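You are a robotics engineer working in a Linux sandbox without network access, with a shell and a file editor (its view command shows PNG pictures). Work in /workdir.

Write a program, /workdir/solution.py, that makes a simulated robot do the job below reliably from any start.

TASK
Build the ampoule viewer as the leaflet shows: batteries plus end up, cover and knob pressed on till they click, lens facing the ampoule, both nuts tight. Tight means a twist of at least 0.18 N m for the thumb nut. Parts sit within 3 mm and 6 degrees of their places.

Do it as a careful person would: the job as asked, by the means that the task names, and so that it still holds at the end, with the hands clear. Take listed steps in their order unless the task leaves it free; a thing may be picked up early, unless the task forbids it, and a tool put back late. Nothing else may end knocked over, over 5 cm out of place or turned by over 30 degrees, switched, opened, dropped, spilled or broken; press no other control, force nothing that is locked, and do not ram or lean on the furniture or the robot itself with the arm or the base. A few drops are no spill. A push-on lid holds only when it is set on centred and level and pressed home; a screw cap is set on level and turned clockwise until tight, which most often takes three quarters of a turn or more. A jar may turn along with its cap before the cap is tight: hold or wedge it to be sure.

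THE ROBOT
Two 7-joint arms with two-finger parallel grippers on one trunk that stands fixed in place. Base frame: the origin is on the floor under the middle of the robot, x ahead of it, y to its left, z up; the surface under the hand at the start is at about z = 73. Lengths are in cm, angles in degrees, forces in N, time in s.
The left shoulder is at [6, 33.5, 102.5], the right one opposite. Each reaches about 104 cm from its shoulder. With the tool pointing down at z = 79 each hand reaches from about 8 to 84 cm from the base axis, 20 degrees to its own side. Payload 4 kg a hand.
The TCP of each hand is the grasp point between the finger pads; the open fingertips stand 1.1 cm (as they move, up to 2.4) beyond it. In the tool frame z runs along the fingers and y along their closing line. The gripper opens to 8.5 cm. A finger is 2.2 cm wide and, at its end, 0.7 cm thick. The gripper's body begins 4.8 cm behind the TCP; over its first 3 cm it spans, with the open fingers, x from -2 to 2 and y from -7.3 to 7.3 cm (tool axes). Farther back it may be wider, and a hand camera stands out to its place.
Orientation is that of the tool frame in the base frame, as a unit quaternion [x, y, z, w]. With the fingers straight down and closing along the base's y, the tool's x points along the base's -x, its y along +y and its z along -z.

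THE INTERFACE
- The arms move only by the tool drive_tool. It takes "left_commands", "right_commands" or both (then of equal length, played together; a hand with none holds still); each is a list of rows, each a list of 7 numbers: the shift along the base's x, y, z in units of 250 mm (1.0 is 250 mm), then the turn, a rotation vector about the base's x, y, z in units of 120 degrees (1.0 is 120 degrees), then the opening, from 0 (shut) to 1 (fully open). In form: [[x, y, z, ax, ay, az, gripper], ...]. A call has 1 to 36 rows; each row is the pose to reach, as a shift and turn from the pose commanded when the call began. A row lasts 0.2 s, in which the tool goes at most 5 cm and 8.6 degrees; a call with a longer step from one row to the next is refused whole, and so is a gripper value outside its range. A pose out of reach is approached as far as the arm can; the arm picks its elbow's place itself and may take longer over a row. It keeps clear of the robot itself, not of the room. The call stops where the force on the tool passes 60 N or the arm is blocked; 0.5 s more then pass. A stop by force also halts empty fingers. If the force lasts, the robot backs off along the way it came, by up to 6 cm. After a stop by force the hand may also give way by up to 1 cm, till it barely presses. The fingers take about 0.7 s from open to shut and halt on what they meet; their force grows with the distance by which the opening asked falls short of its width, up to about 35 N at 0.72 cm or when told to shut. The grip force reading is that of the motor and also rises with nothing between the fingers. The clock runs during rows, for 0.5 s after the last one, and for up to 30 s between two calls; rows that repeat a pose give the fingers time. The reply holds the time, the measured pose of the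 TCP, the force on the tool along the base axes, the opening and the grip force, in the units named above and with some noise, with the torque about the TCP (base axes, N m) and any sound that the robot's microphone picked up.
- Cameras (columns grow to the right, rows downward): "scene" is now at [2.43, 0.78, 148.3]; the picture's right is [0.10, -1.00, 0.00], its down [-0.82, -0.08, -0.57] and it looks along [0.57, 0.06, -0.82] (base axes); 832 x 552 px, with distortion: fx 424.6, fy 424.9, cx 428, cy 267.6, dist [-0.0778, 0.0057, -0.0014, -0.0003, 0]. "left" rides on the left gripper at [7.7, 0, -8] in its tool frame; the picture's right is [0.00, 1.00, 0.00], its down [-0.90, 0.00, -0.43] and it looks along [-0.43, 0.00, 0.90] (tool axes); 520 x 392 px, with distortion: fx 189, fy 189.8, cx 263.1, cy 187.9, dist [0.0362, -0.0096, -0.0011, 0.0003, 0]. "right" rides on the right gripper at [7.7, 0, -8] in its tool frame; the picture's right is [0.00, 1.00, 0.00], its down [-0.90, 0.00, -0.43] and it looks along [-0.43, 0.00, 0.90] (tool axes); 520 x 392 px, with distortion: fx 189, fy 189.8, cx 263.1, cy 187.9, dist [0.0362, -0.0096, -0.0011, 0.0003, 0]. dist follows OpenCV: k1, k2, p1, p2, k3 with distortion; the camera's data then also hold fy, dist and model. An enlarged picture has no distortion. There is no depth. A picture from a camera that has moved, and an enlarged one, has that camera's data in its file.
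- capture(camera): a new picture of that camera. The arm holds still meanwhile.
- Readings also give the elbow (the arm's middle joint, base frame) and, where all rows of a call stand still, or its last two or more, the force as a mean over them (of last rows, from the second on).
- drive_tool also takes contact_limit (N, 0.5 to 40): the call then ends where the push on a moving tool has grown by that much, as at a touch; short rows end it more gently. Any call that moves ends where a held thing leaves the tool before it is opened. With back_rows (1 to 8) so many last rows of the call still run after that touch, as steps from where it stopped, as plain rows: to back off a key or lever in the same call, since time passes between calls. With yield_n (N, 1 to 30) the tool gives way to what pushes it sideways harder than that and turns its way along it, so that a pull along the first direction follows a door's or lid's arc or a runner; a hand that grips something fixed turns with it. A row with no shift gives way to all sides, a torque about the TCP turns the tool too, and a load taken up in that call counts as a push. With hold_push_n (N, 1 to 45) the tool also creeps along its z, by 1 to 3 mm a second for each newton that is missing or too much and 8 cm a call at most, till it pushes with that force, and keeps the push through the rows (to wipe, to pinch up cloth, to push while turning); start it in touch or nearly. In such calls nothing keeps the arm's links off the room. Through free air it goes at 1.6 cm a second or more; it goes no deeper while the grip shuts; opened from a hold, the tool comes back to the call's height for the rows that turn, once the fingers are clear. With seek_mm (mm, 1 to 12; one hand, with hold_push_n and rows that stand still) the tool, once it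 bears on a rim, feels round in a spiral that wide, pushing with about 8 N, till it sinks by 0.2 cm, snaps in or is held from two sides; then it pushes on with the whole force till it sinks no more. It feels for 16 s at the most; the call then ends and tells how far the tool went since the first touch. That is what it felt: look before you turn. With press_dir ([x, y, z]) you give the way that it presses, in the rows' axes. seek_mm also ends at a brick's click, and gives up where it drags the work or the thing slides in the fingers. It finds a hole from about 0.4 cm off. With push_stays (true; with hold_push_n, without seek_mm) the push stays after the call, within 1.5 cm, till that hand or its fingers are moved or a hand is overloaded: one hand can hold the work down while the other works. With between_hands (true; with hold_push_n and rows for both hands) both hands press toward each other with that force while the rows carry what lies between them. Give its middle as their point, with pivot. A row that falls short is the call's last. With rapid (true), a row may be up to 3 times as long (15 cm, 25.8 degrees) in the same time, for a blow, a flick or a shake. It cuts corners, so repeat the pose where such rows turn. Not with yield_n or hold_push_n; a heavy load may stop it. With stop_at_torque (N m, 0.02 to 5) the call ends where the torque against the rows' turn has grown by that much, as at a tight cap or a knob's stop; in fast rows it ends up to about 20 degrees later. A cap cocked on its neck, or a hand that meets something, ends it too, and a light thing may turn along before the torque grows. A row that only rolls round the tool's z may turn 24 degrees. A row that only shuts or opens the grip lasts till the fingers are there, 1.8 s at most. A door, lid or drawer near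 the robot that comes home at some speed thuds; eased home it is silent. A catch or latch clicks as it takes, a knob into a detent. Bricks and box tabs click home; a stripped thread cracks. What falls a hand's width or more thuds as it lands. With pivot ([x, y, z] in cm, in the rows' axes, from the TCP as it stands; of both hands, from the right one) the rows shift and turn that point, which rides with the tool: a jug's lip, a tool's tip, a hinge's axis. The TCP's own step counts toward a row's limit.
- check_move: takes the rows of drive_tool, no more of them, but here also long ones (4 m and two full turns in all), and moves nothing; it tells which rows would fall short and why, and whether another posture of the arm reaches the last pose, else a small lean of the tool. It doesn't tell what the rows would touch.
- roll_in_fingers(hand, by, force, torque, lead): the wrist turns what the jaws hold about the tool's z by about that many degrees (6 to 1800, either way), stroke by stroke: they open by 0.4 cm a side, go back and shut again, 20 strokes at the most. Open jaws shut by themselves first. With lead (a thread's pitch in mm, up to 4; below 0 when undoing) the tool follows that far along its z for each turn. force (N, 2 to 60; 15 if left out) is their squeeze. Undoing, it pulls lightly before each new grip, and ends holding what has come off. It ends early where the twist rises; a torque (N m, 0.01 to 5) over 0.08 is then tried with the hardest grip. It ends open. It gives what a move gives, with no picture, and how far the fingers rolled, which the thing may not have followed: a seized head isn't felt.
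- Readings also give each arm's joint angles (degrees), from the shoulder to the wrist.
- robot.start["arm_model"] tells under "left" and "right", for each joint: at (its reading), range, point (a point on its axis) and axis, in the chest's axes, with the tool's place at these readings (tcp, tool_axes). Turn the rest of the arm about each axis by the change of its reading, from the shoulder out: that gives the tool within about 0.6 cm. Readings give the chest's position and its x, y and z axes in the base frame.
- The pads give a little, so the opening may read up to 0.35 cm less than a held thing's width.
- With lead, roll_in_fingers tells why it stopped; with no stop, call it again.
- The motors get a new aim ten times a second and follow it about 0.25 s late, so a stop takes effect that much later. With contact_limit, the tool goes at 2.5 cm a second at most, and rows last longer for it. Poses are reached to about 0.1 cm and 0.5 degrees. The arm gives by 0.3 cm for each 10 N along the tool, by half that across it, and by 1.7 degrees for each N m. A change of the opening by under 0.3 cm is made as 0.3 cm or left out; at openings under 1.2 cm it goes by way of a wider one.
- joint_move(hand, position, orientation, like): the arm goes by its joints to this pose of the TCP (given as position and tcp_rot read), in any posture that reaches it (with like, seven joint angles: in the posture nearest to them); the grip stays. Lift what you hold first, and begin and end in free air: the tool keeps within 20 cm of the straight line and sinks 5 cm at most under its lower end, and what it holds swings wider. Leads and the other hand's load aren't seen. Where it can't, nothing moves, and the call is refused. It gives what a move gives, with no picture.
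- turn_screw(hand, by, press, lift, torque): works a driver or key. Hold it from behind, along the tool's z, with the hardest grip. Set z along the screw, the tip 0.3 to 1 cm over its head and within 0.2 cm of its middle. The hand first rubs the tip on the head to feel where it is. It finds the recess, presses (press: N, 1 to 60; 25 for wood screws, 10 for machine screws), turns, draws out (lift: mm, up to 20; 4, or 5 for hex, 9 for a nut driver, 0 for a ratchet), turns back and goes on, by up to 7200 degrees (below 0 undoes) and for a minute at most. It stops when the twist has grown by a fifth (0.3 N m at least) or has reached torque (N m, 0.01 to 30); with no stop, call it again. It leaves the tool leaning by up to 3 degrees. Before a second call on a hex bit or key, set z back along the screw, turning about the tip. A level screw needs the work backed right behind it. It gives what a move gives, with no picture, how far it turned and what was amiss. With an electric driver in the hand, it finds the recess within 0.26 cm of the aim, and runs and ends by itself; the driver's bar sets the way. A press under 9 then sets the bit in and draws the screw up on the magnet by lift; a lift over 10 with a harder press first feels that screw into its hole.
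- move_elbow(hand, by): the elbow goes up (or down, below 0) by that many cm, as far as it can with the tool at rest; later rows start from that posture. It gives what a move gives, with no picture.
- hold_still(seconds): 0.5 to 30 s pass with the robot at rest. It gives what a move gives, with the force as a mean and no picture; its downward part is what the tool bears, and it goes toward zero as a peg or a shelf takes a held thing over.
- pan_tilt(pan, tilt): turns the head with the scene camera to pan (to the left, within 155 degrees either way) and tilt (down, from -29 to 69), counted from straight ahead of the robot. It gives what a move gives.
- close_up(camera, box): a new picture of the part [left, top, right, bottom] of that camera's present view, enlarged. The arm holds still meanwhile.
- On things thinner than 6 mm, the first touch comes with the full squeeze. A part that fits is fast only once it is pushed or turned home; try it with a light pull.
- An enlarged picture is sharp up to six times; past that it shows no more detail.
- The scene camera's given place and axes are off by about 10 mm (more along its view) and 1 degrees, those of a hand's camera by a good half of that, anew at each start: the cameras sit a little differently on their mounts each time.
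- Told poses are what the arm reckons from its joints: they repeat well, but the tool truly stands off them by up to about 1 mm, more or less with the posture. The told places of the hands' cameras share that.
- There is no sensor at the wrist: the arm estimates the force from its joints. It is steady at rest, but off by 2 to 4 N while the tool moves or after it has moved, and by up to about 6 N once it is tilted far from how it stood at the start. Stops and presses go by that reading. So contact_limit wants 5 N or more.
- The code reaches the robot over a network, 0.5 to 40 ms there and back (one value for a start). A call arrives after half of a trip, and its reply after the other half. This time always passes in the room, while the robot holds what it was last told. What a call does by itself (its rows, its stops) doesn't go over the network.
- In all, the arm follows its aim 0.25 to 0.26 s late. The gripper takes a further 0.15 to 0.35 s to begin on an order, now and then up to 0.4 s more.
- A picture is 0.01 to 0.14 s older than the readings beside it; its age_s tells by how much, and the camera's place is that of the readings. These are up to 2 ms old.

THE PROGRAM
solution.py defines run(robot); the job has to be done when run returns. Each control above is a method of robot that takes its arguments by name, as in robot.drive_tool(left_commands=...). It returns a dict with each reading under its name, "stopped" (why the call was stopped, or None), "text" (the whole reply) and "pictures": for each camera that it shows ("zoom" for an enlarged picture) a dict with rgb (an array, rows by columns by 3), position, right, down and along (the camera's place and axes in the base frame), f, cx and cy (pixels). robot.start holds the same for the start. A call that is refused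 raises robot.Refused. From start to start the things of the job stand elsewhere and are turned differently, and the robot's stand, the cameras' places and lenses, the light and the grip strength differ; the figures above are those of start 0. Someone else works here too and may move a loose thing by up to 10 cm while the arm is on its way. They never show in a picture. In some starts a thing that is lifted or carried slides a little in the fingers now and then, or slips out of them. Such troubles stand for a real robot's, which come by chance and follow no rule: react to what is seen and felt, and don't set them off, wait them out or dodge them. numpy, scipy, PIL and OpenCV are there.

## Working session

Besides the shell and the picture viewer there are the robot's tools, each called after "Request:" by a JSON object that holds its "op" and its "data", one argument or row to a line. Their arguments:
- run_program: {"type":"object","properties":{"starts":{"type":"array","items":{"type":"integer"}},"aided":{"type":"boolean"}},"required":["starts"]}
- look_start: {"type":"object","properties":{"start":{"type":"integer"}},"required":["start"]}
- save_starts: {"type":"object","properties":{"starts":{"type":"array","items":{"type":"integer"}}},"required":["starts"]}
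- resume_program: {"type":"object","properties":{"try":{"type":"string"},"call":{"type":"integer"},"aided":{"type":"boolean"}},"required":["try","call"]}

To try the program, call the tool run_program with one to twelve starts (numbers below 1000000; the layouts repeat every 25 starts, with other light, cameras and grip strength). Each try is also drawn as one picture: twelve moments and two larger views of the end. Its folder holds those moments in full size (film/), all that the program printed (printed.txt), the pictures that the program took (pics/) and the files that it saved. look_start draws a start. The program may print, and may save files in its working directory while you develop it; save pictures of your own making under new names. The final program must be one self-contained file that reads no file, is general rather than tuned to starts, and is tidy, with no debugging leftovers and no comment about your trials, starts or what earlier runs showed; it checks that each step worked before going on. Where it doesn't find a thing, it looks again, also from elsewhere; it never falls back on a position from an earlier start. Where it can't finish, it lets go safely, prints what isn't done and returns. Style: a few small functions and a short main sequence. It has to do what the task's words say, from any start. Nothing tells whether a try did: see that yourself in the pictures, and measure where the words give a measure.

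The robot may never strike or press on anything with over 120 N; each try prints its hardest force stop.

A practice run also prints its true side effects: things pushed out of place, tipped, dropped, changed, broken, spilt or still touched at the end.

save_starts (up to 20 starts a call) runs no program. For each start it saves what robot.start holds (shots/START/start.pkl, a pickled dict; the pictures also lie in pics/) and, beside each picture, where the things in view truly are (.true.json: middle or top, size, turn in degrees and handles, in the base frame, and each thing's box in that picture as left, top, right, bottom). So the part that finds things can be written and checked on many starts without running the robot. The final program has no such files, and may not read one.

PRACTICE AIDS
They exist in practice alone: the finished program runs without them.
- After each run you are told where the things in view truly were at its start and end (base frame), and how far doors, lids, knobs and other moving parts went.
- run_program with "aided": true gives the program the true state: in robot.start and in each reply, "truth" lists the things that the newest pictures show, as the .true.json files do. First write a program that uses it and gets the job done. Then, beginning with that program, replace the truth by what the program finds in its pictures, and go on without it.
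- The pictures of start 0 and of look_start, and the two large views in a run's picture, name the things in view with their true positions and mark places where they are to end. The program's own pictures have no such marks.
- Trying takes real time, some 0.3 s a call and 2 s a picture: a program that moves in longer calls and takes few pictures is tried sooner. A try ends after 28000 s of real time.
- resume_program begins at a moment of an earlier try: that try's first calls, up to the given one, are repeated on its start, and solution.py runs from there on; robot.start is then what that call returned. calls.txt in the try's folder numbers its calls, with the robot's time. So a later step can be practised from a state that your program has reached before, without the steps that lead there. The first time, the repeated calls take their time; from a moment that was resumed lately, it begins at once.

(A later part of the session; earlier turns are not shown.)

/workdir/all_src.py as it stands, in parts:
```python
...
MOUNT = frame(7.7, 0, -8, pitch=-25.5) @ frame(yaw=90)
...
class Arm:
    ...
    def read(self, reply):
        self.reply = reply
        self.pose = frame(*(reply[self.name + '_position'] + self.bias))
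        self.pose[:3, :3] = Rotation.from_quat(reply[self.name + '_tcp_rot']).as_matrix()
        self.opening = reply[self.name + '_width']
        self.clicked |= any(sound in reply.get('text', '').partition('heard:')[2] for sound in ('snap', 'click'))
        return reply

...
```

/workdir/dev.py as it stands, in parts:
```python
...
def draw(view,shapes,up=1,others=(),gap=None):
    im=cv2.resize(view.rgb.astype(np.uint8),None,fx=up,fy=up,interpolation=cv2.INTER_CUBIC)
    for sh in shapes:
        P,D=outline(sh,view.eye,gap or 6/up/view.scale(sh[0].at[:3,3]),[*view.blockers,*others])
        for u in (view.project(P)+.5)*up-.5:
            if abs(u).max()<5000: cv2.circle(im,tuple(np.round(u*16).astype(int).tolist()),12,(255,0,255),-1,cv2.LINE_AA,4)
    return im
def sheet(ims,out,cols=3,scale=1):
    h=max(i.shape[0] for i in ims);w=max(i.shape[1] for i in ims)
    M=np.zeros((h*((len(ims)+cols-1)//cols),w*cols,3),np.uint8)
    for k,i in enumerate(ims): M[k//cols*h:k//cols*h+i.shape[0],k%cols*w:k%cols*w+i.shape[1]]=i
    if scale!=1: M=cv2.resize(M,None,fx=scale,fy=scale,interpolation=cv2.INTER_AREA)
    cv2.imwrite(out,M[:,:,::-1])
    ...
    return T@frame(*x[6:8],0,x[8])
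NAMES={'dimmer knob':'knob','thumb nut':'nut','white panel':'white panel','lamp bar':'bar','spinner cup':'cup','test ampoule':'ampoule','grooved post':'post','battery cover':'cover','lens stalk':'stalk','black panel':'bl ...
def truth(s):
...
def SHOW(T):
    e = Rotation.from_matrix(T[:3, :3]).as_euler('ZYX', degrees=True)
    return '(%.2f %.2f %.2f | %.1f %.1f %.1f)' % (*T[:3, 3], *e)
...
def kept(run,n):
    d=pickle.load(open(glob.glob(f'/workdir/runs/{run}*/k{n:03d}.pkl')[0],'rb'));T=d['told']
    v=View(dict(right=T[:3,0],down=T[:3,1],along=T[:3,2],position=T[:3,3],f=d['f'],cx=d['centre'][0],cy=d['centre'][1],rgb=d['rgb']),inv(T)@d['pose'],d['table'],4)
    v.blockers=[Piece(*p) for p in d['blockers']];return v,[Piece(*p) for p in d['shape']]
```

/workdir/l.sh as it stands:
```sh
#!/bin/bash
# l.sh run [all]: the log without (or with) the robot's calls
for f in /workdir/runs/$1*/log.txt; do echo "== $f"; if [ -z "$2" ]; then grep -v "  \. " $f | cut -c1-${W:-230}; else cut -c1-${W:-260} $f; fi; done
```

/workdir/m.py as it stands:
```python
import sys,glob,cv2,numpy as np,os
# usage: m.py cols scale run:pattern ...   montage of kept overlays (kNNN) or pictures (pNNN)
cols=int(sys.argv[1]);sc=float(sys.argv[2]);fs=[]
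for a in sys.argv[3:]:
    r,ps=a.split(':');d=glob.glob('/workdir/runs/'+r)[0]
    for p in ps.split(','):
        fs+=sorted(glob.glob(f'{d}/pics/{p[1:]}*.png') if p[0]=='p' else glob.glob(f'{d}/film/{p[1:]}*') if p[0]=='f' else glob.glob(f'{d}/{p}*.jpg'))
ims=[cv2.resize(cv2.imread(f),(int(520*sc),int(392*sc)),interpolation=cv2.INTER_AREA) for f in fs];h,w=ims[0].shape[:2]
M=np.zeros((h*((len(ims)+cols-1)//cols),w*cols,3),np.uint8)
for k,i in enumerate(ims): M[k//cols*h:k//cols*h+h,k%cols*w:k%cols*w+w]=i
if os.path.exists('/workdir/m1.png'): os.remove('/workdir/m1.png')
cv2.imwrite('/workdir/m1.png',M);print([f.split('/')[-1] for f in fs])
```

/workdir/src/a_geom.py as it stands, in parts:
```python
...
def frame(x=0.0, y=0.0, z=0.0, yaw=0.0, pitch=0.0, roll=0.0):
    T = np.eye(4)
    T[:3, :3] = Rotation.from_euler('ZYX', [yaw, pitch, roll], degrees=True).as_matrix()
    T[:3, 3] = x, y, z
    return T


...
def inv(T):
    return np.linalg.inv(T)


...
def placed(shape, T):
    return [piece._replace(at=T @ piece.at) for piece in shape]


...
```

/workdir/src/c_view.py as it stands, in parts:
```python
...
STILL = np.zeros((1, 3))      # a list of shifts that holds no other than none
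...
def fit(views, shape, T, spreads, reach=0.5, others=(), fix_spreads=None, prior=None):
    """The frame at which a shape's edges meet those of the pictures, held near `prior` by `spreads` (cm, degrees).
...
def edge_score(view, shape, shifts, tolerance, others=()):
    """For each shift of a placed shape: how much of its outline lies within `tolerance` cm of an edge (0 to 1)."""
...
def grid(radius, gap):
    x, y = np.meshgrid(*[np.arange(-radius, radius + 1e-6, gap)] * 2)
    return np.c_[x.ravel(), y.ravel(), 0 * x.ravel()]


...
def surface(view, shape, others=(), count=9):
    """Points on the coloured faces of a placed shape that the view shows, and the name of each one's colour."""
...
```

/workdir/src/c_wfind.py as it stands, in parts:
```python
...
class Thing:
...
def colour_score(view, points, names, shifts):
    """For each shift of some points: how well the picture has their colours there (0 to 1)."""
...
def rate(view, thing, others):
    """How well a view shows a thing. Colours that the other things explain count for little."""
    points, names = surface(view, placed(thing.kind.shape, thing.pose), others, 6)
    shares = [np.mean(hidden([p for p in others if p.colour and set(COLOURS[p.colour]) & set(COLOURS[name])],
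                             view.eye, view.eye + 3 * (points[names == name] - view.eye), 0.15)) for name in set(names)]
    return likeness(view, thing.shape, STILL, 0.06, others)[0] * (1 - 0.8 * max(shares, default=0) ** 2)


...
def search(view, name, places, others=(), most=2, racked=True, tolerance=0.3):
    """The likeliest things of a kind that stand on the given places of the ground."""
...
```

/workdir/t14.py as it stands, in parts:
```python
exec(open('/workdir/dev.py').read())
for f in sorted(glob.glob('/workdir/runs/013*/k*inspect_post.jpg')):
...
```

```bash
cd /workdir; W=300 ./l.sh 016_start27 all | awk -F'[][]' '($2>=114 && $2<=176)' | grep -v survey| grep -v "aim error" | sed 's/the commanded pose.*//; s/the force on the tool changed by as much as was asked/TOUCH/' | cut -c1-200; python3 m.py 4 0.75 016_start27:k11[0-9]_,k12[0-9]_,k13[0-9]_,k14[0-9]_,k15[0-9]_,k16[0-9]_
```

```text
[114]   . drive l {'contact_limit': 8} 12r t 280.7 [58.83, 7.5, 85.24] F [0.2, -1.7, -0.9] w 2.0 23.2 j7 49.9 stopped in row 12 (left hand): TOUCH; 
[114] stopped post (-0.04 0.04 0.01 | 0.3 0.0 0.4)
[115]   . drive l  4r t 282.4 [58.83, 7.5, 85.25] F [0.5, -1.9, -1.4] w 3.04 0.2 j7 49.9 
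[116]   . drive l  5r t 284.0 [58.85, 7.49, 89.73] F [-1.1, -2.0, -1.5] w 3.04 0.0 j7 51.0 
[117] SEATED post (-0.00 -0.01 -0.02 | -0.7 0.1 0.1) rate 0.643
[117] plan post left cost 1.538 w 2.38 (36.25 37.94 84.81 | -145.9 0.0 180.0) (58.92 18.35 85.19 | 179.9 -0.0 -179.9)
[118]   . drive l  18r t 288.3 [33.91, 41.34, 90.84] F [-0.3, -0.2, -1.7] w 3.84 0.0 j7 143.5 
[119] inspect post (36.25 37.94 73.80 | 124.1 -0.0 -0.0) -> (36.20 38.07 73.77 | 118.8 0.0 0.0) 0.792 [0.79, 0.72, 0.12, 0.11]
[120]   . drive l  5r t 290.9 [36.13, 38.09, 88.23] F [-0.3, 0.1, 0.0] w 3.84 0.0 j7 134.8 
[121]   . drive l {'contact_limit': 8} 7r t 292.8 [36.11, 38.07, 84.72] F [0.7, 0.3, -1.3] w 3.84 0.2 j7 128.6 
[122]   . drive l  4r t 294.8 [36.11, 38.07, 84.73] F [0.6, 0.3, -1.2] w 2.44 23.7 j7 128.7 
[122] gripped post 0.06 23.7 (-0.04 0.00 -0.03 | 0.2 0.1 -0.0)
[123]   . drive l  5r t 296.3 [36.14, 38.06, 87.74] F [-0.6, -0.3, -2.9] w 2.4 23.3 j7 133.7 
[124]   . drive l  14r t 299.8 [58.78, 22.96, 101.9] F [-0.9, -1.2, -1.9] w 2.4 23.8 j7 147.2 
[125] hold post firm (0.08 0.00 0.00 | -0.0 0.0 -0.2) slid (0.10 0.00 -0.02 | -0.0 -0.1 -0.2) [0.45 0.43] 
[126] seat post (0.03 0.07 0.00 | -0.0 0.0 0.0) [0.72]
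[127]   . drive l  8r t 302.1 [58.89, 18.48, 100.58] F [-0.2, -1.2, -2.1] w 2.4 23.7 j7 142.9 
[128]   . drive l  3r t 303.3 [58.92, 18.46, 99.79] F [-0.7, -1.0, -1.7] w 2.4 23.7 j7 142.8 
[129]   . drive l  2r t 304.2 [58.88, 18.43, 99.25] F [-0.8, -2.3, -2.9] w 2.4 23.1 j7 142.2 
[130]   . drive l {'contact_limit': 8} 7r t 306.1 [58.93, 18.4, 98.35] F [0.5, -2.2, -2.4] w 2.4 23.1 j7 141.8 
[131]   . drive l {'contact_limit': 8} 25r t 311.9 [58.94, 18.44, 86.77] F [-1.3, -1.2, 0.2] w 2.4 23.3 j7 136.5 stopped in row 25 (left hand): TOUCH; 
[131]   stuck at (-0.06 0.05 1.65 | -0.1 0.4 0.1)
[132]   . drive l {'contact_limit': 12} 16r t 313.7 [58.95, 18.43, 86.77] F [-1.3, -1.3, 0.6] w 2.4 23.9 j7 136.5 stopped in row 6 (left hand): TOUCH; 
[132] stopped post (-0.05 0.06 1.65 | -0.1 0.4 0.1)
[133]   . drive l  15r t 317.2 [58.86, 18.45, 100.4] F [-2.5, -1.6, -2.0] w 2.4 23.0 j7 142.6 
[134]   . drive l  5r t 318.7 [58.85, 22.95, 101.88] F [-0.2, -2.4, -2.5] w 2.4 23.6 j7 147.1 
[135] hold post firm (0.01 -0.00 -0.00 | -0.0 0.0 -0.0) slid (0.05 -0.00 0.07 | -0.0 -0.2 -0.0) [0.44 0.45] 
[136] seat post (0.03 0.06 -0.00 | -0.0 -0.0 -0.0) [0.72]
[137]   . drive l  8r t 321.1 [58.99, 18.46, 100.55] F [1.0, -1.0, -1.9] w 2.4 23.3 j7 143.3 
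[138]   . drive l  2r t 322.0 [58.97, 18.4, 99.89] F [0.8, -2.3, -1.9] w 2.4 23.1 j7 142.4 
[139]   . drive l  2r t 322.9 [59.01, 18.55, 99.26] F [-0.2, -2.3, -1.2] w 2.4 23.6 j7 142.8 
[140]   . drive l {'contact_limit': 8} 7r t 324.9 [58.99, 18.53, 98.34] F [-0.1, -2.3, -1.3] w 2.4 23.7 j7 142.5 
[141]   . drive l {'contact_limit': 8} 25r t 330.7 [58.93, 18.53, 86.75] F [-1.1, -0.9, -0.1] w 2.4 23.8 j7 137.1 stopped in row 25 (left hand): TOUCH; 
[141]   stuck at (-0.05 -0.06 1.60 | -0.3 -0.1 -0.1)
[142]   . drive l {'contact_limit': 12} 16r t 332.4 [58.93, 18.53, 86.75] F [-1.0, -0.6, 0.0] w 2.4 23.8 j7 137.1 stopped in row 6 (left hand): TOUCH; 
[142] stopped post (-0.05 -0.06 1.60 | -0.1 -0.1 -0.1)
[143]   . drive l  15r t 336.0 [58.99, 18.54, 100.41] F [-2.1, -3.3, -1.4] w 2.4 23.7 j7 143.2 
[144]   . drive l  5r t 337.5 [58.85, 22.99, 102.0] F [1.7, -0.2, -2.0] w 2.4 22.8 j7 147.4 
[145] hold post firm (0.00 -0.00 -0.00 | -0.0 0.0 -0.0) slid (-0.01 -0.00 0.16 | -0.0 0.3 -0.0) [0.43 0.45] 
[146] seat post (0.04 0.04 -0.00 | -0.0 -0.0 -0.0) [0.72]
[147]   . drive l  8r t 339.9 [58.79, 18.49, 100.5] F [2.2, -1.4, -0.8] w 2.4 23.6 j7 143.1 
[148]   . drive l  2r t 340.8 [58.76, 18.44, 99.92] F [1.9, -1.1, -0.8] w 2.4 23.5 j7 142.9 
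[149]   . drive l  2r t 341.7 [58.79, 18.44, 99.27] F [0.8, -1.7, -0.8] w 2.4 23.4 j7 142.1 
[150]   . drive l {'contact_limit': 8} 7r t 343.6 [58.8, 18.52, 98.38] F [1.1, -2.7, -1.2] w 2.4 23.5 j7 141.8 
[151]   . drive l {'contact_limit': 8} 25r t 349.3 [58.83, 18.44, 87.01] F [1.5, -0.2, 0.9] w 2.4 22.9 j7 136.5 stopped in row 25 (left hand): TOUCH; 
[151]   stuck at (-0.01 0.06 1.85 | 0.4 0.2 0.0)
[152]   . drive l {'contact_limit': 12} 17r t 351.1 [58.83, 18.42, 87.01] F [1.2, 0.0, 0.5] w 2.4 23.4 j7 136.5 stopped in row 6 (left hand): TOUCH; 
[152] stopped post (0.01 0.06 1.85 | 0.4 0.2 0.0)
[153]   . drive l  15r t 354.6 [58.77, 18.45, 100.43] F [-0.6, 0.3, -0.9] w 2.4 23.7 j7 142.6 
[154]   . drive l  5r t 356.2 [58.82, 23.05, 101.92] F [-0.6, -0.5, -1.4] w 2.4 23.4 j7 147.8 
[155] hold post firm (-0.03 -0.01 -0.00 | -0.0 0.0 -0.1) slid (0.01 -0.00 0.04 | -0.0 -0.4 -0.1) [0.36 0.38] 
[156] seat post (0.03 0.05 -0.00 | -0.0 0.0 -0.0) [0.72]
[157]   . drive l  8r t 358.5 [58.95, 18.57, 100.82] F [-0.3, 3.1, 1.0] w 2.44 24.3 j7 142.9 
[158]   . drive l  3r t 359.7 [58.93, 18.17, 100.66] F [0.0, 1.3, 14.8] w 2.48 25.0 j7 143.1 
[159]   . drive l  2r t 360.6 [58.9, 18.3, 100.35] F [0.7, 0.6, 22.7] w 2.48 26.0 j7 142.9 
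[160]   . drive l  3r t 361.7 [58.87, 19.02, 98.49] F [-0.3, 7.6, 10.5] w 2.4 24.1 j7 142.2 
[161]   . drive l  2r t 363.4 [58.64, 17.77, 98.62] F [0.7, -1.4, -0.8] w 2.4 23.5 j7 142.8 
[161] TROUBLE the left arm was held up on its way
[163]   . drive l  17r t 368.1 [36.27, 38.26, 89.14] F [-2.3, -1.8, -1.3] w 2.4 23.8 j7 136.4 
[164] hold post firm (0.05 0.01 0.01 | -0.1 -0.1 0.5) slid (-0.33 -0.01 0.15 | -0.1 4.0 0.4) [0.31 0.39] 
[165]   . drive l  2r t 369.2 [36.25, 38.14, 89.85] F [-0.8, -1.7, -2.4] w 2.4 24.0 j7 136.8 
[166]   . drive l  3r t 370.3 [36.19, 38.14, 89.05] F [0.5, -1.1, -1.0] w 2.4 24.0 j7 136.0 
[167]   . drive l  2r t 371.2 [36.21, 38.19, 88.55] F [-0.9, -0.8, -0.6] w 2.4 23.5 j7 134.8 
[168]   . drive l {'contact_limit': 8} 7r t 373.1 [36.23, 38.17, 87.58] F [-0.7, 0.5, -1.2] w 2.4 23.1 j7 133.1 
[169]   . drive l {'contact_limit': 8} 4r t 374.6 [36.21, 38.18, 86.2] F [-0.4, 1.0, -0.9] w 2.4 23.5 j7 130.8 stopped in row 4 (left hand): TOUCH; 
[169]   stuck at (-0.03 0.01 1.51 | 0.1 0.1 -0.0)
[170]   . drive l {'contact_limit': 12} 15r t 378.1 [36.17, 38.17, 84.26] F [-0.7, 0.3, 5.9] w 2.4 23.2 j7 127.3 
[170] stopped post (-0.04 -0.03 -0.43 | 0.1 0.1 -0.0)
[171]   . drive l  4r t 380.3 [36.16, 38.16, 84.26] F [0.2, 0.2, -0.1] w 3.44 0.1 j7 127.4 
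[172]   . drive l  5r t 381.8 [36.14, 38.16, 88.54] F [1.1, -1.4, -1.7] w 3.44 0.1 j7 134.6 
[173]   . drive l  15r t 385.3 [25.97, 70.07, 103.91] F [-1.6, -0.3, -2.1] w 3.44 0.1 j7 122.5 
['k117_seated_post.jpg', 'k119_inspect_post.jpg', 'k125_hold_post.jpg', 'k135_hold_post.jpg', 'k145_hold_post.jpg', 'k155_hold_post.jpg', 'k164_hold_post.jpg']
```

View /workdir/m1.png

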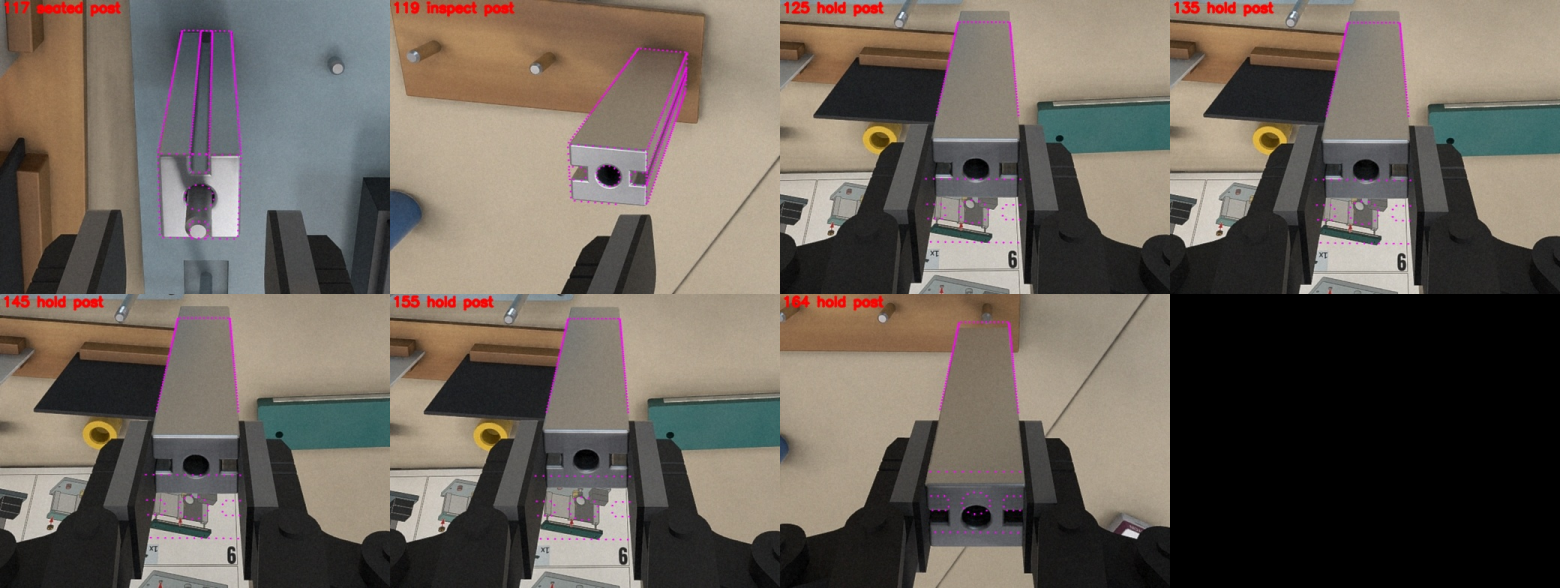

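```bash
cd /workdir; W=900 ./l.sh 016_start32 all | awk -F'[][]' '($2>=150 && $2<=190)' | grep -v "aim error" | sed 's/the commanded pose.*//; s/the force on the tool changed by as much as was asked/TOUCH/' | cut -c1-420 | grep -v " \. "; tail -75 runs/016_start32/calls.txt | head -24 | cut -c1-100; ls runs/016_start32/pics | tail -130 | grep png | tr '\n' ' '
```

```text
[150] SEATED battery (0.02 0.11 0.09 | 0.0 -1.4 -0.1) rate 0.887
[150] plan battery left cost 7.672 w 2.58 (74.55 11.48 79.16 | -135.0 10.0 -180.0) (54.69 4.48 80.96 | -89.9 10.0 180.0)
[153] inspect battery (74.80 11.73 73.00 | -0.0 -0.0 -0.0) -> (74.72 11.65 72.99 | -0.0 -0.0 -0.0) 0.707 [0.71, 0.64]
[156] gripped battery -0.86 0.0 (-0.04 0.02 0.06 | 0.3 -0.2 -0.2)
[156] TROUBLE the fingers missed the battery
[165] survey knob 48.0,1.0,73.0 0 r95; cover 77.9,-37.4,73.0 122 r92; nut 48.4,-22.6,73.0 0 r91; cup 67.6,-39.2,73.0 0 r87; bar 80.2,31.2,73.0 5 r87; vial 55.2,-46.6,73.0 0 r85; vial 61.7,-46.5,73.0 0 r84; nut 63.6,-21.7,73.0 0 r82; block 57.6,-32.1,73.0 93 r80; vial 74.4,-46.6,73.0 0 r79; vial 68.0,-46.6,73.0 0 r77; ampoule 58.2,-38.3,73.4 0 r67; stalk 47.7,-12.5,73.0 0 r65; lens 49.1,-37.5,73.0 118 r65; battery? 74
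[165] plan battery left cost 7.671 w 2.58 (74.48 11.41 79.15 | -135.0 10.0 -180.0) (54.69 4.48 80.96 | -89.9 10.0 180.0)
[167] inspect battery (74.72 11.65 72.99 | -0.0 -0.0 -0.0) -> (74.73 11.66 72.99 | -0.0 -0.0 -0.0) 0.0 [0.0]
[167] TROUBLE the battery is not where it was seen
[176] survey knob 48.0,1.0,73.0 0 r96; cover 77.9,-37.4,73.0 122 r93; nut 48.4,-22.6,73.0 0 r91; cup 67.6,-39.2,73.0 0 r88; bar 80.2,31.2,73.0 5 r87; vial 55.2,-46.6,73.0 0 r85; vial 61.7,-46.5,73.0 0 r84; nut 63.6,-21.7,73.0 0 r81; block 57.6,-32.1,73.0 93 r80; vial 74.4,-46.6,73.0 0 r79; vial 68.0,-46.6,73.0 0 r77; ampoule 58.2,-38.3,73.4 0 r67; lens 49.1,-37.5,73.0 118 r64; stalk 81.3,-22.1,73.0 0 r48
[183] survey knob 48.0,1.0,73.0 0 r96; cover 77.9,-37.4,73.0 122 r92; nut 48.4,-22.6,73.0 0 r91; cup 67.6,-39.2,73.0 0 r88; vial 55.2,-46.6,73.0 0 r85; vial 61.7,-46.5,73.0 0 r83; nut 63.6,-21.7,73.0 0 r81; vial 74.4,-46.6,73.0 0 r80; block 57.6,-32.1,73.0 93 r80; vial 68.0,-46.6,73.0 0 r77; ampoule 58.2,-38.3,73.4 0 r68; stalk 47.7,-12.5,73.0 0 r65; lens 49.1,-37.5,73.0 118 r64; bar 80.3,31.1,73.0 9 r53
[185] sweep battery 74.705 -2.457 []
[187] sweep battery 74.705 -34.457 [('(73.91 -51.65 73.00 | 0.0 0.0 -0.0)', 0.45)]
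[187] plan battery right cost 6.402 w 2.58 (73.91 -51.65 78.99 | 60.0 0.0 -180.0) (54.69 4.83 80.79 | 90.1 0.0 -180.0)
[189] inspect battery (73.91 -51.65 73.00 | 0.0 0.0 -0.0) -> (74.74 -52.03 73.00 | -0.0 -0.0 -0.0) 0.202 [0.05, 0.2]
[189] TROUBLE the battery is not where it was seen
163 345.2 s close_up
164 345.2 s close_up
165 345.3 s close_up
166 371.6 s drive_tool
167 371.6 s close_up
168 371.8 s capture
169 378.5 s drive_tool
170 378.5 s capture
171 378.6 s close_up
172 378.6 s close_up
173 378.7 s close_up
174 378.7 s close_up
175 378.8 s close_up
176 378.8 s close_up
177 396.4 s capture
178 396.5 s close_up
179 396.6 s close_up
180 396.6 s close_up
181 396.7 s close_up
182 396.7 s close_up
183 396.8 s close_up
184 419.4 s drive_tool
185 419.5 s close_up
186 422.7 s drive_tool
188_scene.png 189_zoom.png 190_zoom.png 191_zoom.png 192_zoom.png 193_zoom.png 194_zoom.png 197_zoom.png 198_left.png 200_scene.png 201_zoom.png 202_zoom.png 203_zoom.png 204_zoom.png 205_zoom.png 206_zoom.png 207_scene.png 208_zoom.png 209_zoom.png 210_zoom.png 211_zoom.png 212_zoom.png 213_zoom.png 216_zoom.png 218_zoom.png 220_zoom.png 221_right.png 223_scene.png 224_zoom.png 225_zoom.png 226_zoom.png 227_zoom.png 228_zoom.png 229_zoom.png 230_scene.png 231_zoom.png 232_zoom.png 233_zoom.png 234_zoom.png 235_zoom.png 236_zoom.png 239_zoom.png 241_zoom.png 243_zoom.png 244_right.png 246_scene.png 247_zoom.png 248_zoom.png 249_zoom.png 250_zoom.png 251_zoom.png 252_zoom.png 253_scene.png 254_zoom.png 255_zoom.png 256_zoom.png 257_zoom.png 258_zoom.png 259_zoom.png 261_zoom.png 264_zoom.png 266_zoom.png 267_right.png 269_scene.png 270_zoom.png 
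```

```bash
cd /workdir; python3 m.py 3 1 016_start32:p207,p208,p216,p218,p220,p221 016_start30:k032,k359,k314,k323,k331,k339
```

```text
['207_scene.png', '208_zoom.png', '216_zoom.png', '218_zoom.png', '220_zoom.png', '221_right.png', 'k032_inspect_stalk.jpg', 'k359_inspect_cup.jpg', 'k323_hold_stalk.jpg', 'k331_hold_stalk.jpg', 'k339_hold_stalk.jpg']
```

View /workdir/m1.png

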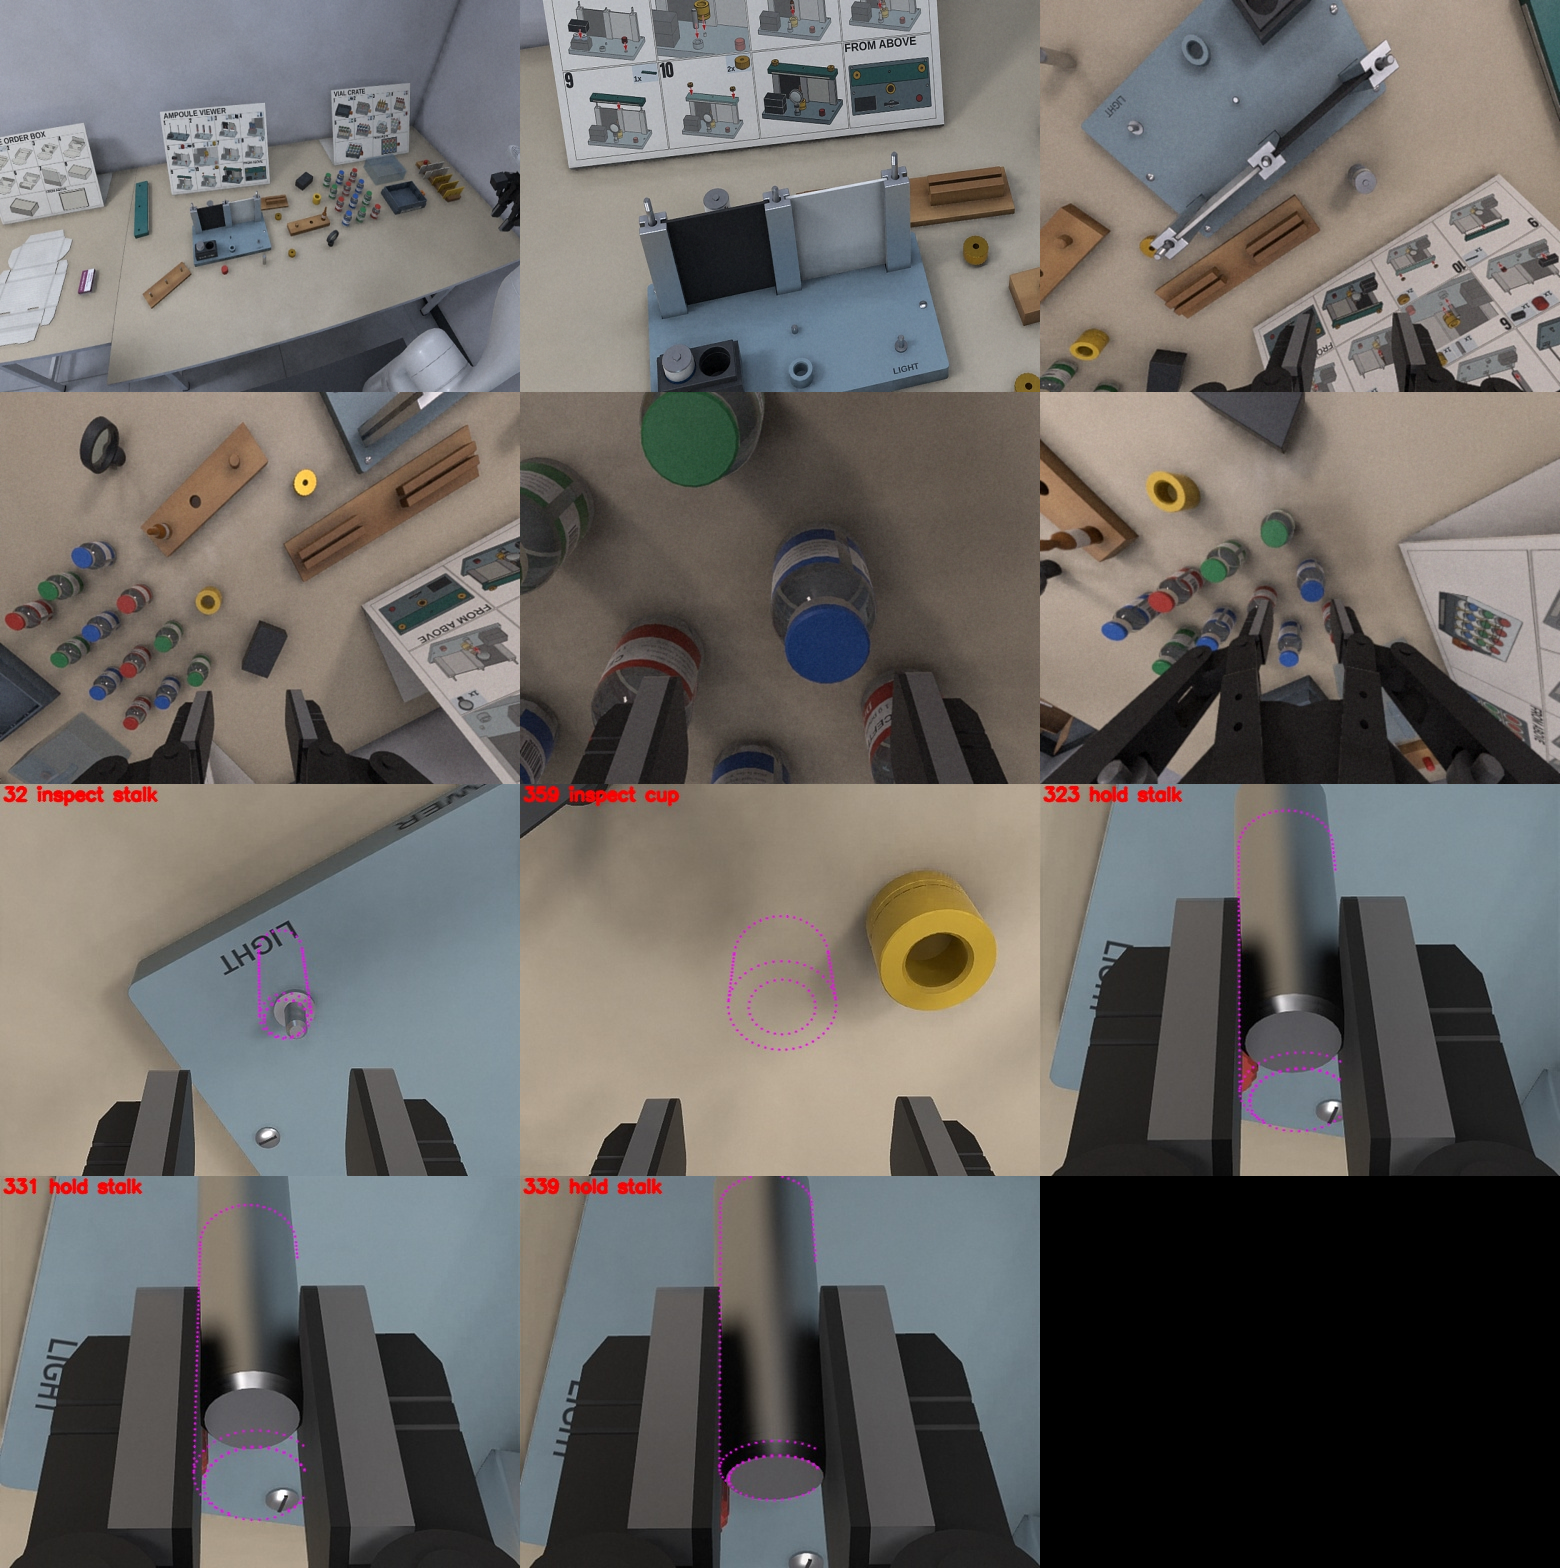

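```bash
cd /workdir; cat > t15.py <<'E'
exec(open('/workdir/dev.py').read())
import re
out={}
for f in sorted(glob.glob('/workdir/runs/016*/k*hold*.jpg')):
    run=f.split('/')[-2];n=int(f.split('/')[-1][1:4]);name=f.split('hold_')[1][:-4]
    line=[l for l in open(f'/workdir/runs/{run}/log.txt') if l.startswith(f'[{n}] hold')][0]
    if run.endswith('28') and n>150: continue
    v,sh=kept(run,n)
    P=v.told@inv(MOUNT)
    if 'SLID' in line:
        g=[list(map(float,m.replace('|','').split())) for m in re.findall(r'\(([^)]*)\)',line)]
        sh=placed(sh,P@frame(*g[0])@inv(frame(*g[1]))@inv(P))
    Z=np.arange(-.4,2.5,.08)
    e=np.array([edge_score(v,placed(sh,frame(z=-z)),STILL,.05)[0] for z in Z])
    c=np.array([colour_score(v,*surface(v,placed(sh,frame(z=-z))),STILL)[0] for z in Z])
    s=e*c;k=s.argmax();far=np.abs(Z-Z[k])>.25
    flag='' if abs(Z[k])<.1 and s[k]-s[far].max()>.04 else '   <<<'
    if flag: print(run[-2:],n,name,'edge z %.2f'%Z[e.argmax()],'| z %.2f s %.2f s0 %.2f next %.2f at %.2f'%(Z[k],s[k],s[5],s[far].max(),Z[far][s[far].argmax()]),flag)
    else: out.setdefault(name,[]).append(round(s[k]-s[far].max(),2))
for k in out: print(k,np.array(out[k]))
E
python3 t15.py
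```

```text
25 91 black_panel edge z 0.32 | z 0.32 s 0.95 s0 0.94 next 0.94 at 0.00    <<<
25 110 white_panel edge z 0.00 | z 0.24 s 0.48 s0 0.48 next 0.45 at 0.72    <<<
27 125 post edge z 1.68 | z 1.68 s 0.85 s0 0.45 next 0.50 at 0.24    <<<
27 135 post edge z 1.68 | z 1.68 s 0.82 s0 0.49 next 0.49 at 0.24    <<<
27 145 post edge z 1.68 | z 1.68 s 0.81 s0 0.49 next 0.49 at 0.24    <<<
27 155 post edge z 2.00 | z 2.00 s 0.78 s0 0.38 next 0.52 at 1.68    <<<
27 164 post edge z -0.40 | z -0.40 s 0.59 s0 0.29 next 0.38 at 0.32    <<<
27 206 black_panel edge z -0.24 | z -0.24 s 0.94 s0 0.94 next 0.93 at 0.08    <<<
27 225 white_panel edge z -0.08 | z -0.08 s 0.52 s0 0.51 next 0.48 at 0.24    <<<
27 400 bar edge z 0.16 | z 0.16 s 0.66 s0 0.58 next 0.38 at 0.48    <<<
28 109 black_panel edge z -0.40 | z -0.40 s 0.92 s0 0.91 next 0.91 at -0.08    <<<
28 119 black_panel edge z 0.16 | z 0.16 s 0.89 s0 0.89 next 0.88 at -0.24    <<<
28 139 white_panel edge z 0.24 | z 0.24 s 0.57 s0 0.52 next 0.52 at 0.56    <<<
28 150 white_panel edge z 0.24 | z 0.64 s 0.84 s0 0.77 next 0.84 at 0.96    <<<
30 60 post edge z 0.32 | z 0.32 s 0.72 s0 0.61 next 0.61 at 0.00    <<<
30 71 post edge z 0.32 | z 0.32 s 0.71 s0 0.61 next 0.61 at 0.00    <<<
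30 82 post edge z 0.32 | z 0.32 s 0.72 s0 0.63 next 0.63 at 0.00    <<<
30 93 post edge z 0.24 | z 0.24 s 0.72 s0 0.58 next 0.60 at -0.08    <<<
30 104 post edge z 0.24 | z 0.24 s 0.72 s0 0.61 next 0.57 at -0.08    <<<
30 115 post edge z 0.16 | z 0.16 s 0.71 s0 0.64 next 0.57 at -0.16    <<<
30 126 post edge z 0.16 | z 0.16 s 0.73 s0 0.63 next 0.59 at -0.16    <<<
30 137 post edge z 0.16 | z 0.16 s 0.69 s0 0.62 next 0.55 at -0.16    <<<
30 173 post edge z 0.24 | z 0.24 s 0.77 s0 0.67 next 0.68 at -0.40    <<<
30 191 black_panel edge z -0.40 | z -0.40 s 0.93 s0 0.90 next 0.91 at -0.08    <<<
30 211 white_panel edge z -0.08 | z -0.08 s 0.63 s0 0.62 next 0.62 at -0.40    <<<
30 315 stalk edge z 0.72 | z 0.72 s 0.79 s0 0.46 next 0.60 at 1.04    <<<
30 323 stalk edge z 0.72 | z 0.72 s 0.73 s0 0.42 next 0.47 at 1.04    <<<
30 331 stalk edge z 0.80 | z 0.80 s 0.79 s0 0.36 next 0.51 at 1.12    <<<
30 339 stalk edge z 0.00 | z 0.00 s 0.52 s0 0.52 next 0.49 at 0.32    <<<
31 112 white_panel edge z -0.08 | z -0.08 s 0.54 s0 0.52 next 0.52 at -0.40    <<<
31 248 ampoule edge z -0.32 | z 0.00 s 0.43 s0 0.43 next 0.39 at -0.32    <<<
32 93 black_panel edge z 0.48 | z 0.48 s 0.93 s0 0.89 next 0.93 at 0.16    <<<
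32 112 white_panel edge z 0.00 | z 1.36 s 0.67 s0 0.67 next 0.67 at 0.00    <<<
post [0.16 0.15 0.15 0.19 0.14 0.15 0.26 0.13 0.12 0.14 0.15 0.07 0.16 0.12 0.15 0.05 0.12]
lens [0.16 0.19 0.35 0.52 0.1  0.08]
battery [0.45 0.4  0.47 0.48 0.36 0.45 0.3  0.38 0.33]
knob [0.34 0.41 0.37 0.39]
cover [0.53 0.41 0.58 0.21]
stalk [0.37 0.43 0.31 0.38]
cup [0.39 0.5  0.53 0.58]
ampoule [0.11 0.13 0.07]
bar [0.36 0.37 0.32]
nut [0.58 0.56 0.64 0.52 0.6  0.5  0.5  0.61 0.57 0.64 0.54 0.55 0.55]
black_panel [0.05]
```

```bash
cd /workdir; W=200 ./l.sh 016 | grep -E "==|inspect.*panel|panel middle|stopped.*panel" | cut -c1-170 | head -50; cat > t16.py <<'E'
exec(open('/workdir/dev.py').read())
import re
ims=[]
for f in sorted(glob.glob('/workdir/runs/016*/k*inspect_white*.jpg')):
    run=f.split('/')[-2];n=int(f.split('/')[-1][1:4]);name='white panel'
    line=[l for l in open(f'/workdir/runs/{run}/log.txt') if l.startswith(f'[{n}] inspect')][0]
    g=[list(map(float,m.replace('|','').split())) for m in re.findall(r'\(([^)]*)\)',line)]
    v,sh=kept(run,n);T=frame(*g[0]);r=[]
    found=search(v,name,grid(2.5,.2)+[*T[:2,3],73],[],3,True,.15)
    for T0 in [T]+[t.pose for t in found]:
      for roll in (0,-2,2):
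        th=Thing(name,T0)
        th.pose=fit([v],th.kind.shape,T0@frame(roll=roll),[.2,.2,.03,2,.5,3],.3,placed(th.stand,T0),prior=T0)
        r.append((rate(v,th,[]),th))
    print(run,n,[round(float(a),2) for a,b in r],SHOW(max(r,key=lambda a:a[0])[1].pose))
    ims.append(draw(v,[max(r,key=lambda a:a[0])[1].shape]))
sheet(ims,'m1.png',3)
E
python3 t16.py
```

```text
== /workdir/runs/016_start25/log.txt
[85] inspect black panel (69.77 16.21 73.80 | 92.3 0.0 0.0) -> (70.03 16.21 73.80 | 92.6 0.5 -1.8) 0.602 [0.6, 0.53]
[99] stopped black panel (0.04 -0.05 0.07 | -0.1 0.2 -0.2)
[104] inspect white panel (70.34 3.02 73.80 | 94.0 -0.0 -0.0) -> (70.35 2.97 73.80 | 92.9 0.4 -0.2) 0.643 [0.64, 0.58]
[118] stopped white panel (-0.04 -0.04 0.10 | -0.2 -0.1 0.1)
== /workdir/runs/016_start27/log.txt
[200] inspect black panel (67.28 15.79 73.80 | 86.2 0.0 0.0) -> (67.33 15.81 73.80 | 85.6 0.6 -1.6) 0.526 [0.5, 0.53]
[214] stopped black panel (-0.00 -0.09 0.11 | -0.0 0.2 -0.1)
[219] inspect white panel (66.27 2.62 73.80 | 87.4 -0.0 -0.0) -> (66.27 2.68 73.80 | 85.9 -0.1 -0.2) 0.407 [0.41, 0.36]
[233] stopped white panel (-0.08 -0.04 0.12 | -0.2 0.2 -0.3)
== /workdir/runs/016_start28/log.txt
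[103] inspect black panel (70.31 7.73 73.80 | 92.5 0.0 -0.0) -> (70.41 7.32 73.80 | 93.1 1.5 -1.3) 0.705 [0.7, 0.71]
[116] stopped black panel (-0.18 -0.06 10.62 | 0.4 0.2 -0.1)
[127] stopped black panel (0.07 -0.07 0.07 | -0.3 -0.2 -0.1)
[133] inspect white panel (71.21 -5.45 73.80 | 96.0 -0.0 -0.0) -> (71.22 -5.43 73.80 | 93.0 -0.2 0.2) 0.409 [0.41, 0.35]
[147] stopped white panel (0.01 0.06 10.15 | 0.2 0.3 0.3)
[158] stopped white panel (-0.06 -0.01 10.13 | 0.2 0.3 -0.2)
[169] stopped white panel (-0.10 0.08 10.02 | 0.2 0.3 0.2)
[180] stopped white panel (0.02 -0.04 9.85 | 0.1 0.1 -0.0)
[191] stopped white panel (-0.03 0.07 9.83 | 0.1 0.1 0.3)
[201] stopped white panel (-0.07 0.11 10.37 | 0.1 0.2 0.4)
[211] stopped white panel (-0.05 0.02 10.31 | -0.2 0.1 0.2)
[222] stopped white panel (-0.14 0.07 10.12 | 0.2 1.0 0.3)
[233] stopped white panel (-0.02 0.05 10.20 | 0.1 -0.2 -0.1)
[244] stopped white panel (-0.07 0.07 10.06 | 0.1 0.5 -0.1)
[255] stopped white panel (0.07 0.05 10.10 | -0.0 -0.1 0.2)
[264] stopped white panel (-0.02 0.13 11.09 | -0.2 0.2 0.3)
[275] stopped white panel (0.14 0.15 9.99 | -0.3 -0.1 0.2)
[286] stopped white panel (0.06 0.10 9.89 | 0.4 0.1 0.7)
[297] stopped white panel (0.06 0.09 10.06 | -0.0 0.2 0.4)
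[306] stopped white panel (0.02 0.03 3.01 | -0.2 0.0 -0.1)
[318] inspect white panel (71.22 -5.43 73.80 | -87.0 0.2 -0.2) -> (69.13 -6.28 73.80 | 118.7 0.1 0.0) 0.065 [0.0, 0.06]
== /workdir/runs/016_start30/log.txt
[185] inspect black panel (67.15 4.68 73.80 | 89.4 0.0 -0.0) -> (67.32 4.53 73.80 | 89.7 -0.3 -1.7) 0.611 [0.61, 0.58]
[199] stopped black panel (-0.02 0.05 0.10 | 0.2 -0.2 0.2)
[205] inspect white panel (67.21 -8.54 73.80 | 88.8 -0.0 0.0) -> (67.10 -8.38 73.80 | 89.8 -0.9 -0.8) 0.605 [0.37, 0.6]
[219] stopped white panel (-0.07 0.01 0.11 | -0.2 0.3 -0.2)
== /workdir/runs/016_start31/log.txt
[86] inspect black panel (67.68 1.57 73.80 | 93.0 -0.0 0.0) -> (67.91 1.46 73.80 | 93.0 -0.0 -1.6) 0.78 [0.78, 0.69]
[100] stopped black panel (0.04 -0.02 0.02 | -0.2 -0.1 0.2)
[106] inspect white panel (68.25 -11.59 73.80 | 92.9 -0.0 -0.0) -> (68.41 -11.47 73.80 | 93.6 -1.1 -0.6) 0.641 [0.64, 0.58]
[120] stopped white panel (-0.03 0.02 0.11 | -0.0 0.1 -0.1)
== /workdir/runs/016_start32/log.txt
[87] inspect black panel (71.74 -9.36 73.80 | 86.4 -0.0 0.0) -> (71.85 -9.34 73.80 | 86.3 -0.1 -1.3) 0.555 [0.55, 0.41]
[101] stopped black panel (0.08 -0.00 0.08 | 0.4 -0.2 0.1)
[106] inspect white panel (70.76 -22.51 73.80 | 86.2 -0.0 -0.0) -> (70.84 -22.42 73.80 | 86.5 -0.7 -0.9) 0.59 [0.59, 0.38]
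[121] stopped white panel (-0.01 -0.03 0.20 | -0.0 0.2 -0.3)
016_start25 104 [0.58, 0.38, 0.44, 0.56, 0.38, 0.46] (70.33 2.98 73.80 | 93.1 -0.0 -0.1)
016_start27 219 [0.37, 0.57, 0.21, 0.35, 0.36, 0.42] (66.32 2.50 73.80 | 86.0 -0.1 -2.0)
016_start28 133 [0.37, 0.24, 0.43, 0.35, 0.15, 0.43] (71.26 -5.43 73.80 | 93.0 -0.0 1.4)
016_start28 318 [0.0, 0.05, 0.0, 0.09, 0.13, 0.09] (69.07 -6.42 73.80 | 120.5 -0.1 -0.8)
016_start30 205 [0.34, 0.56, 0.36, 0.63, 0.36, 0.44] (67.19 -8.48 73.80 | 89.8 -0.3 -1.2)
016_start31 106 [0.54, 0.38, 0.38, 0.55, 0.38, 0.36] (68.54 -11.61 73.80 | 93.4 -0.3 -1.3)
016_start32 106 [0.56, 0.32, 0.33, 0.37, 0.36, 0.32] (70.90 -22.51 73.80 | 86.4 -0.2 -1.2)
```

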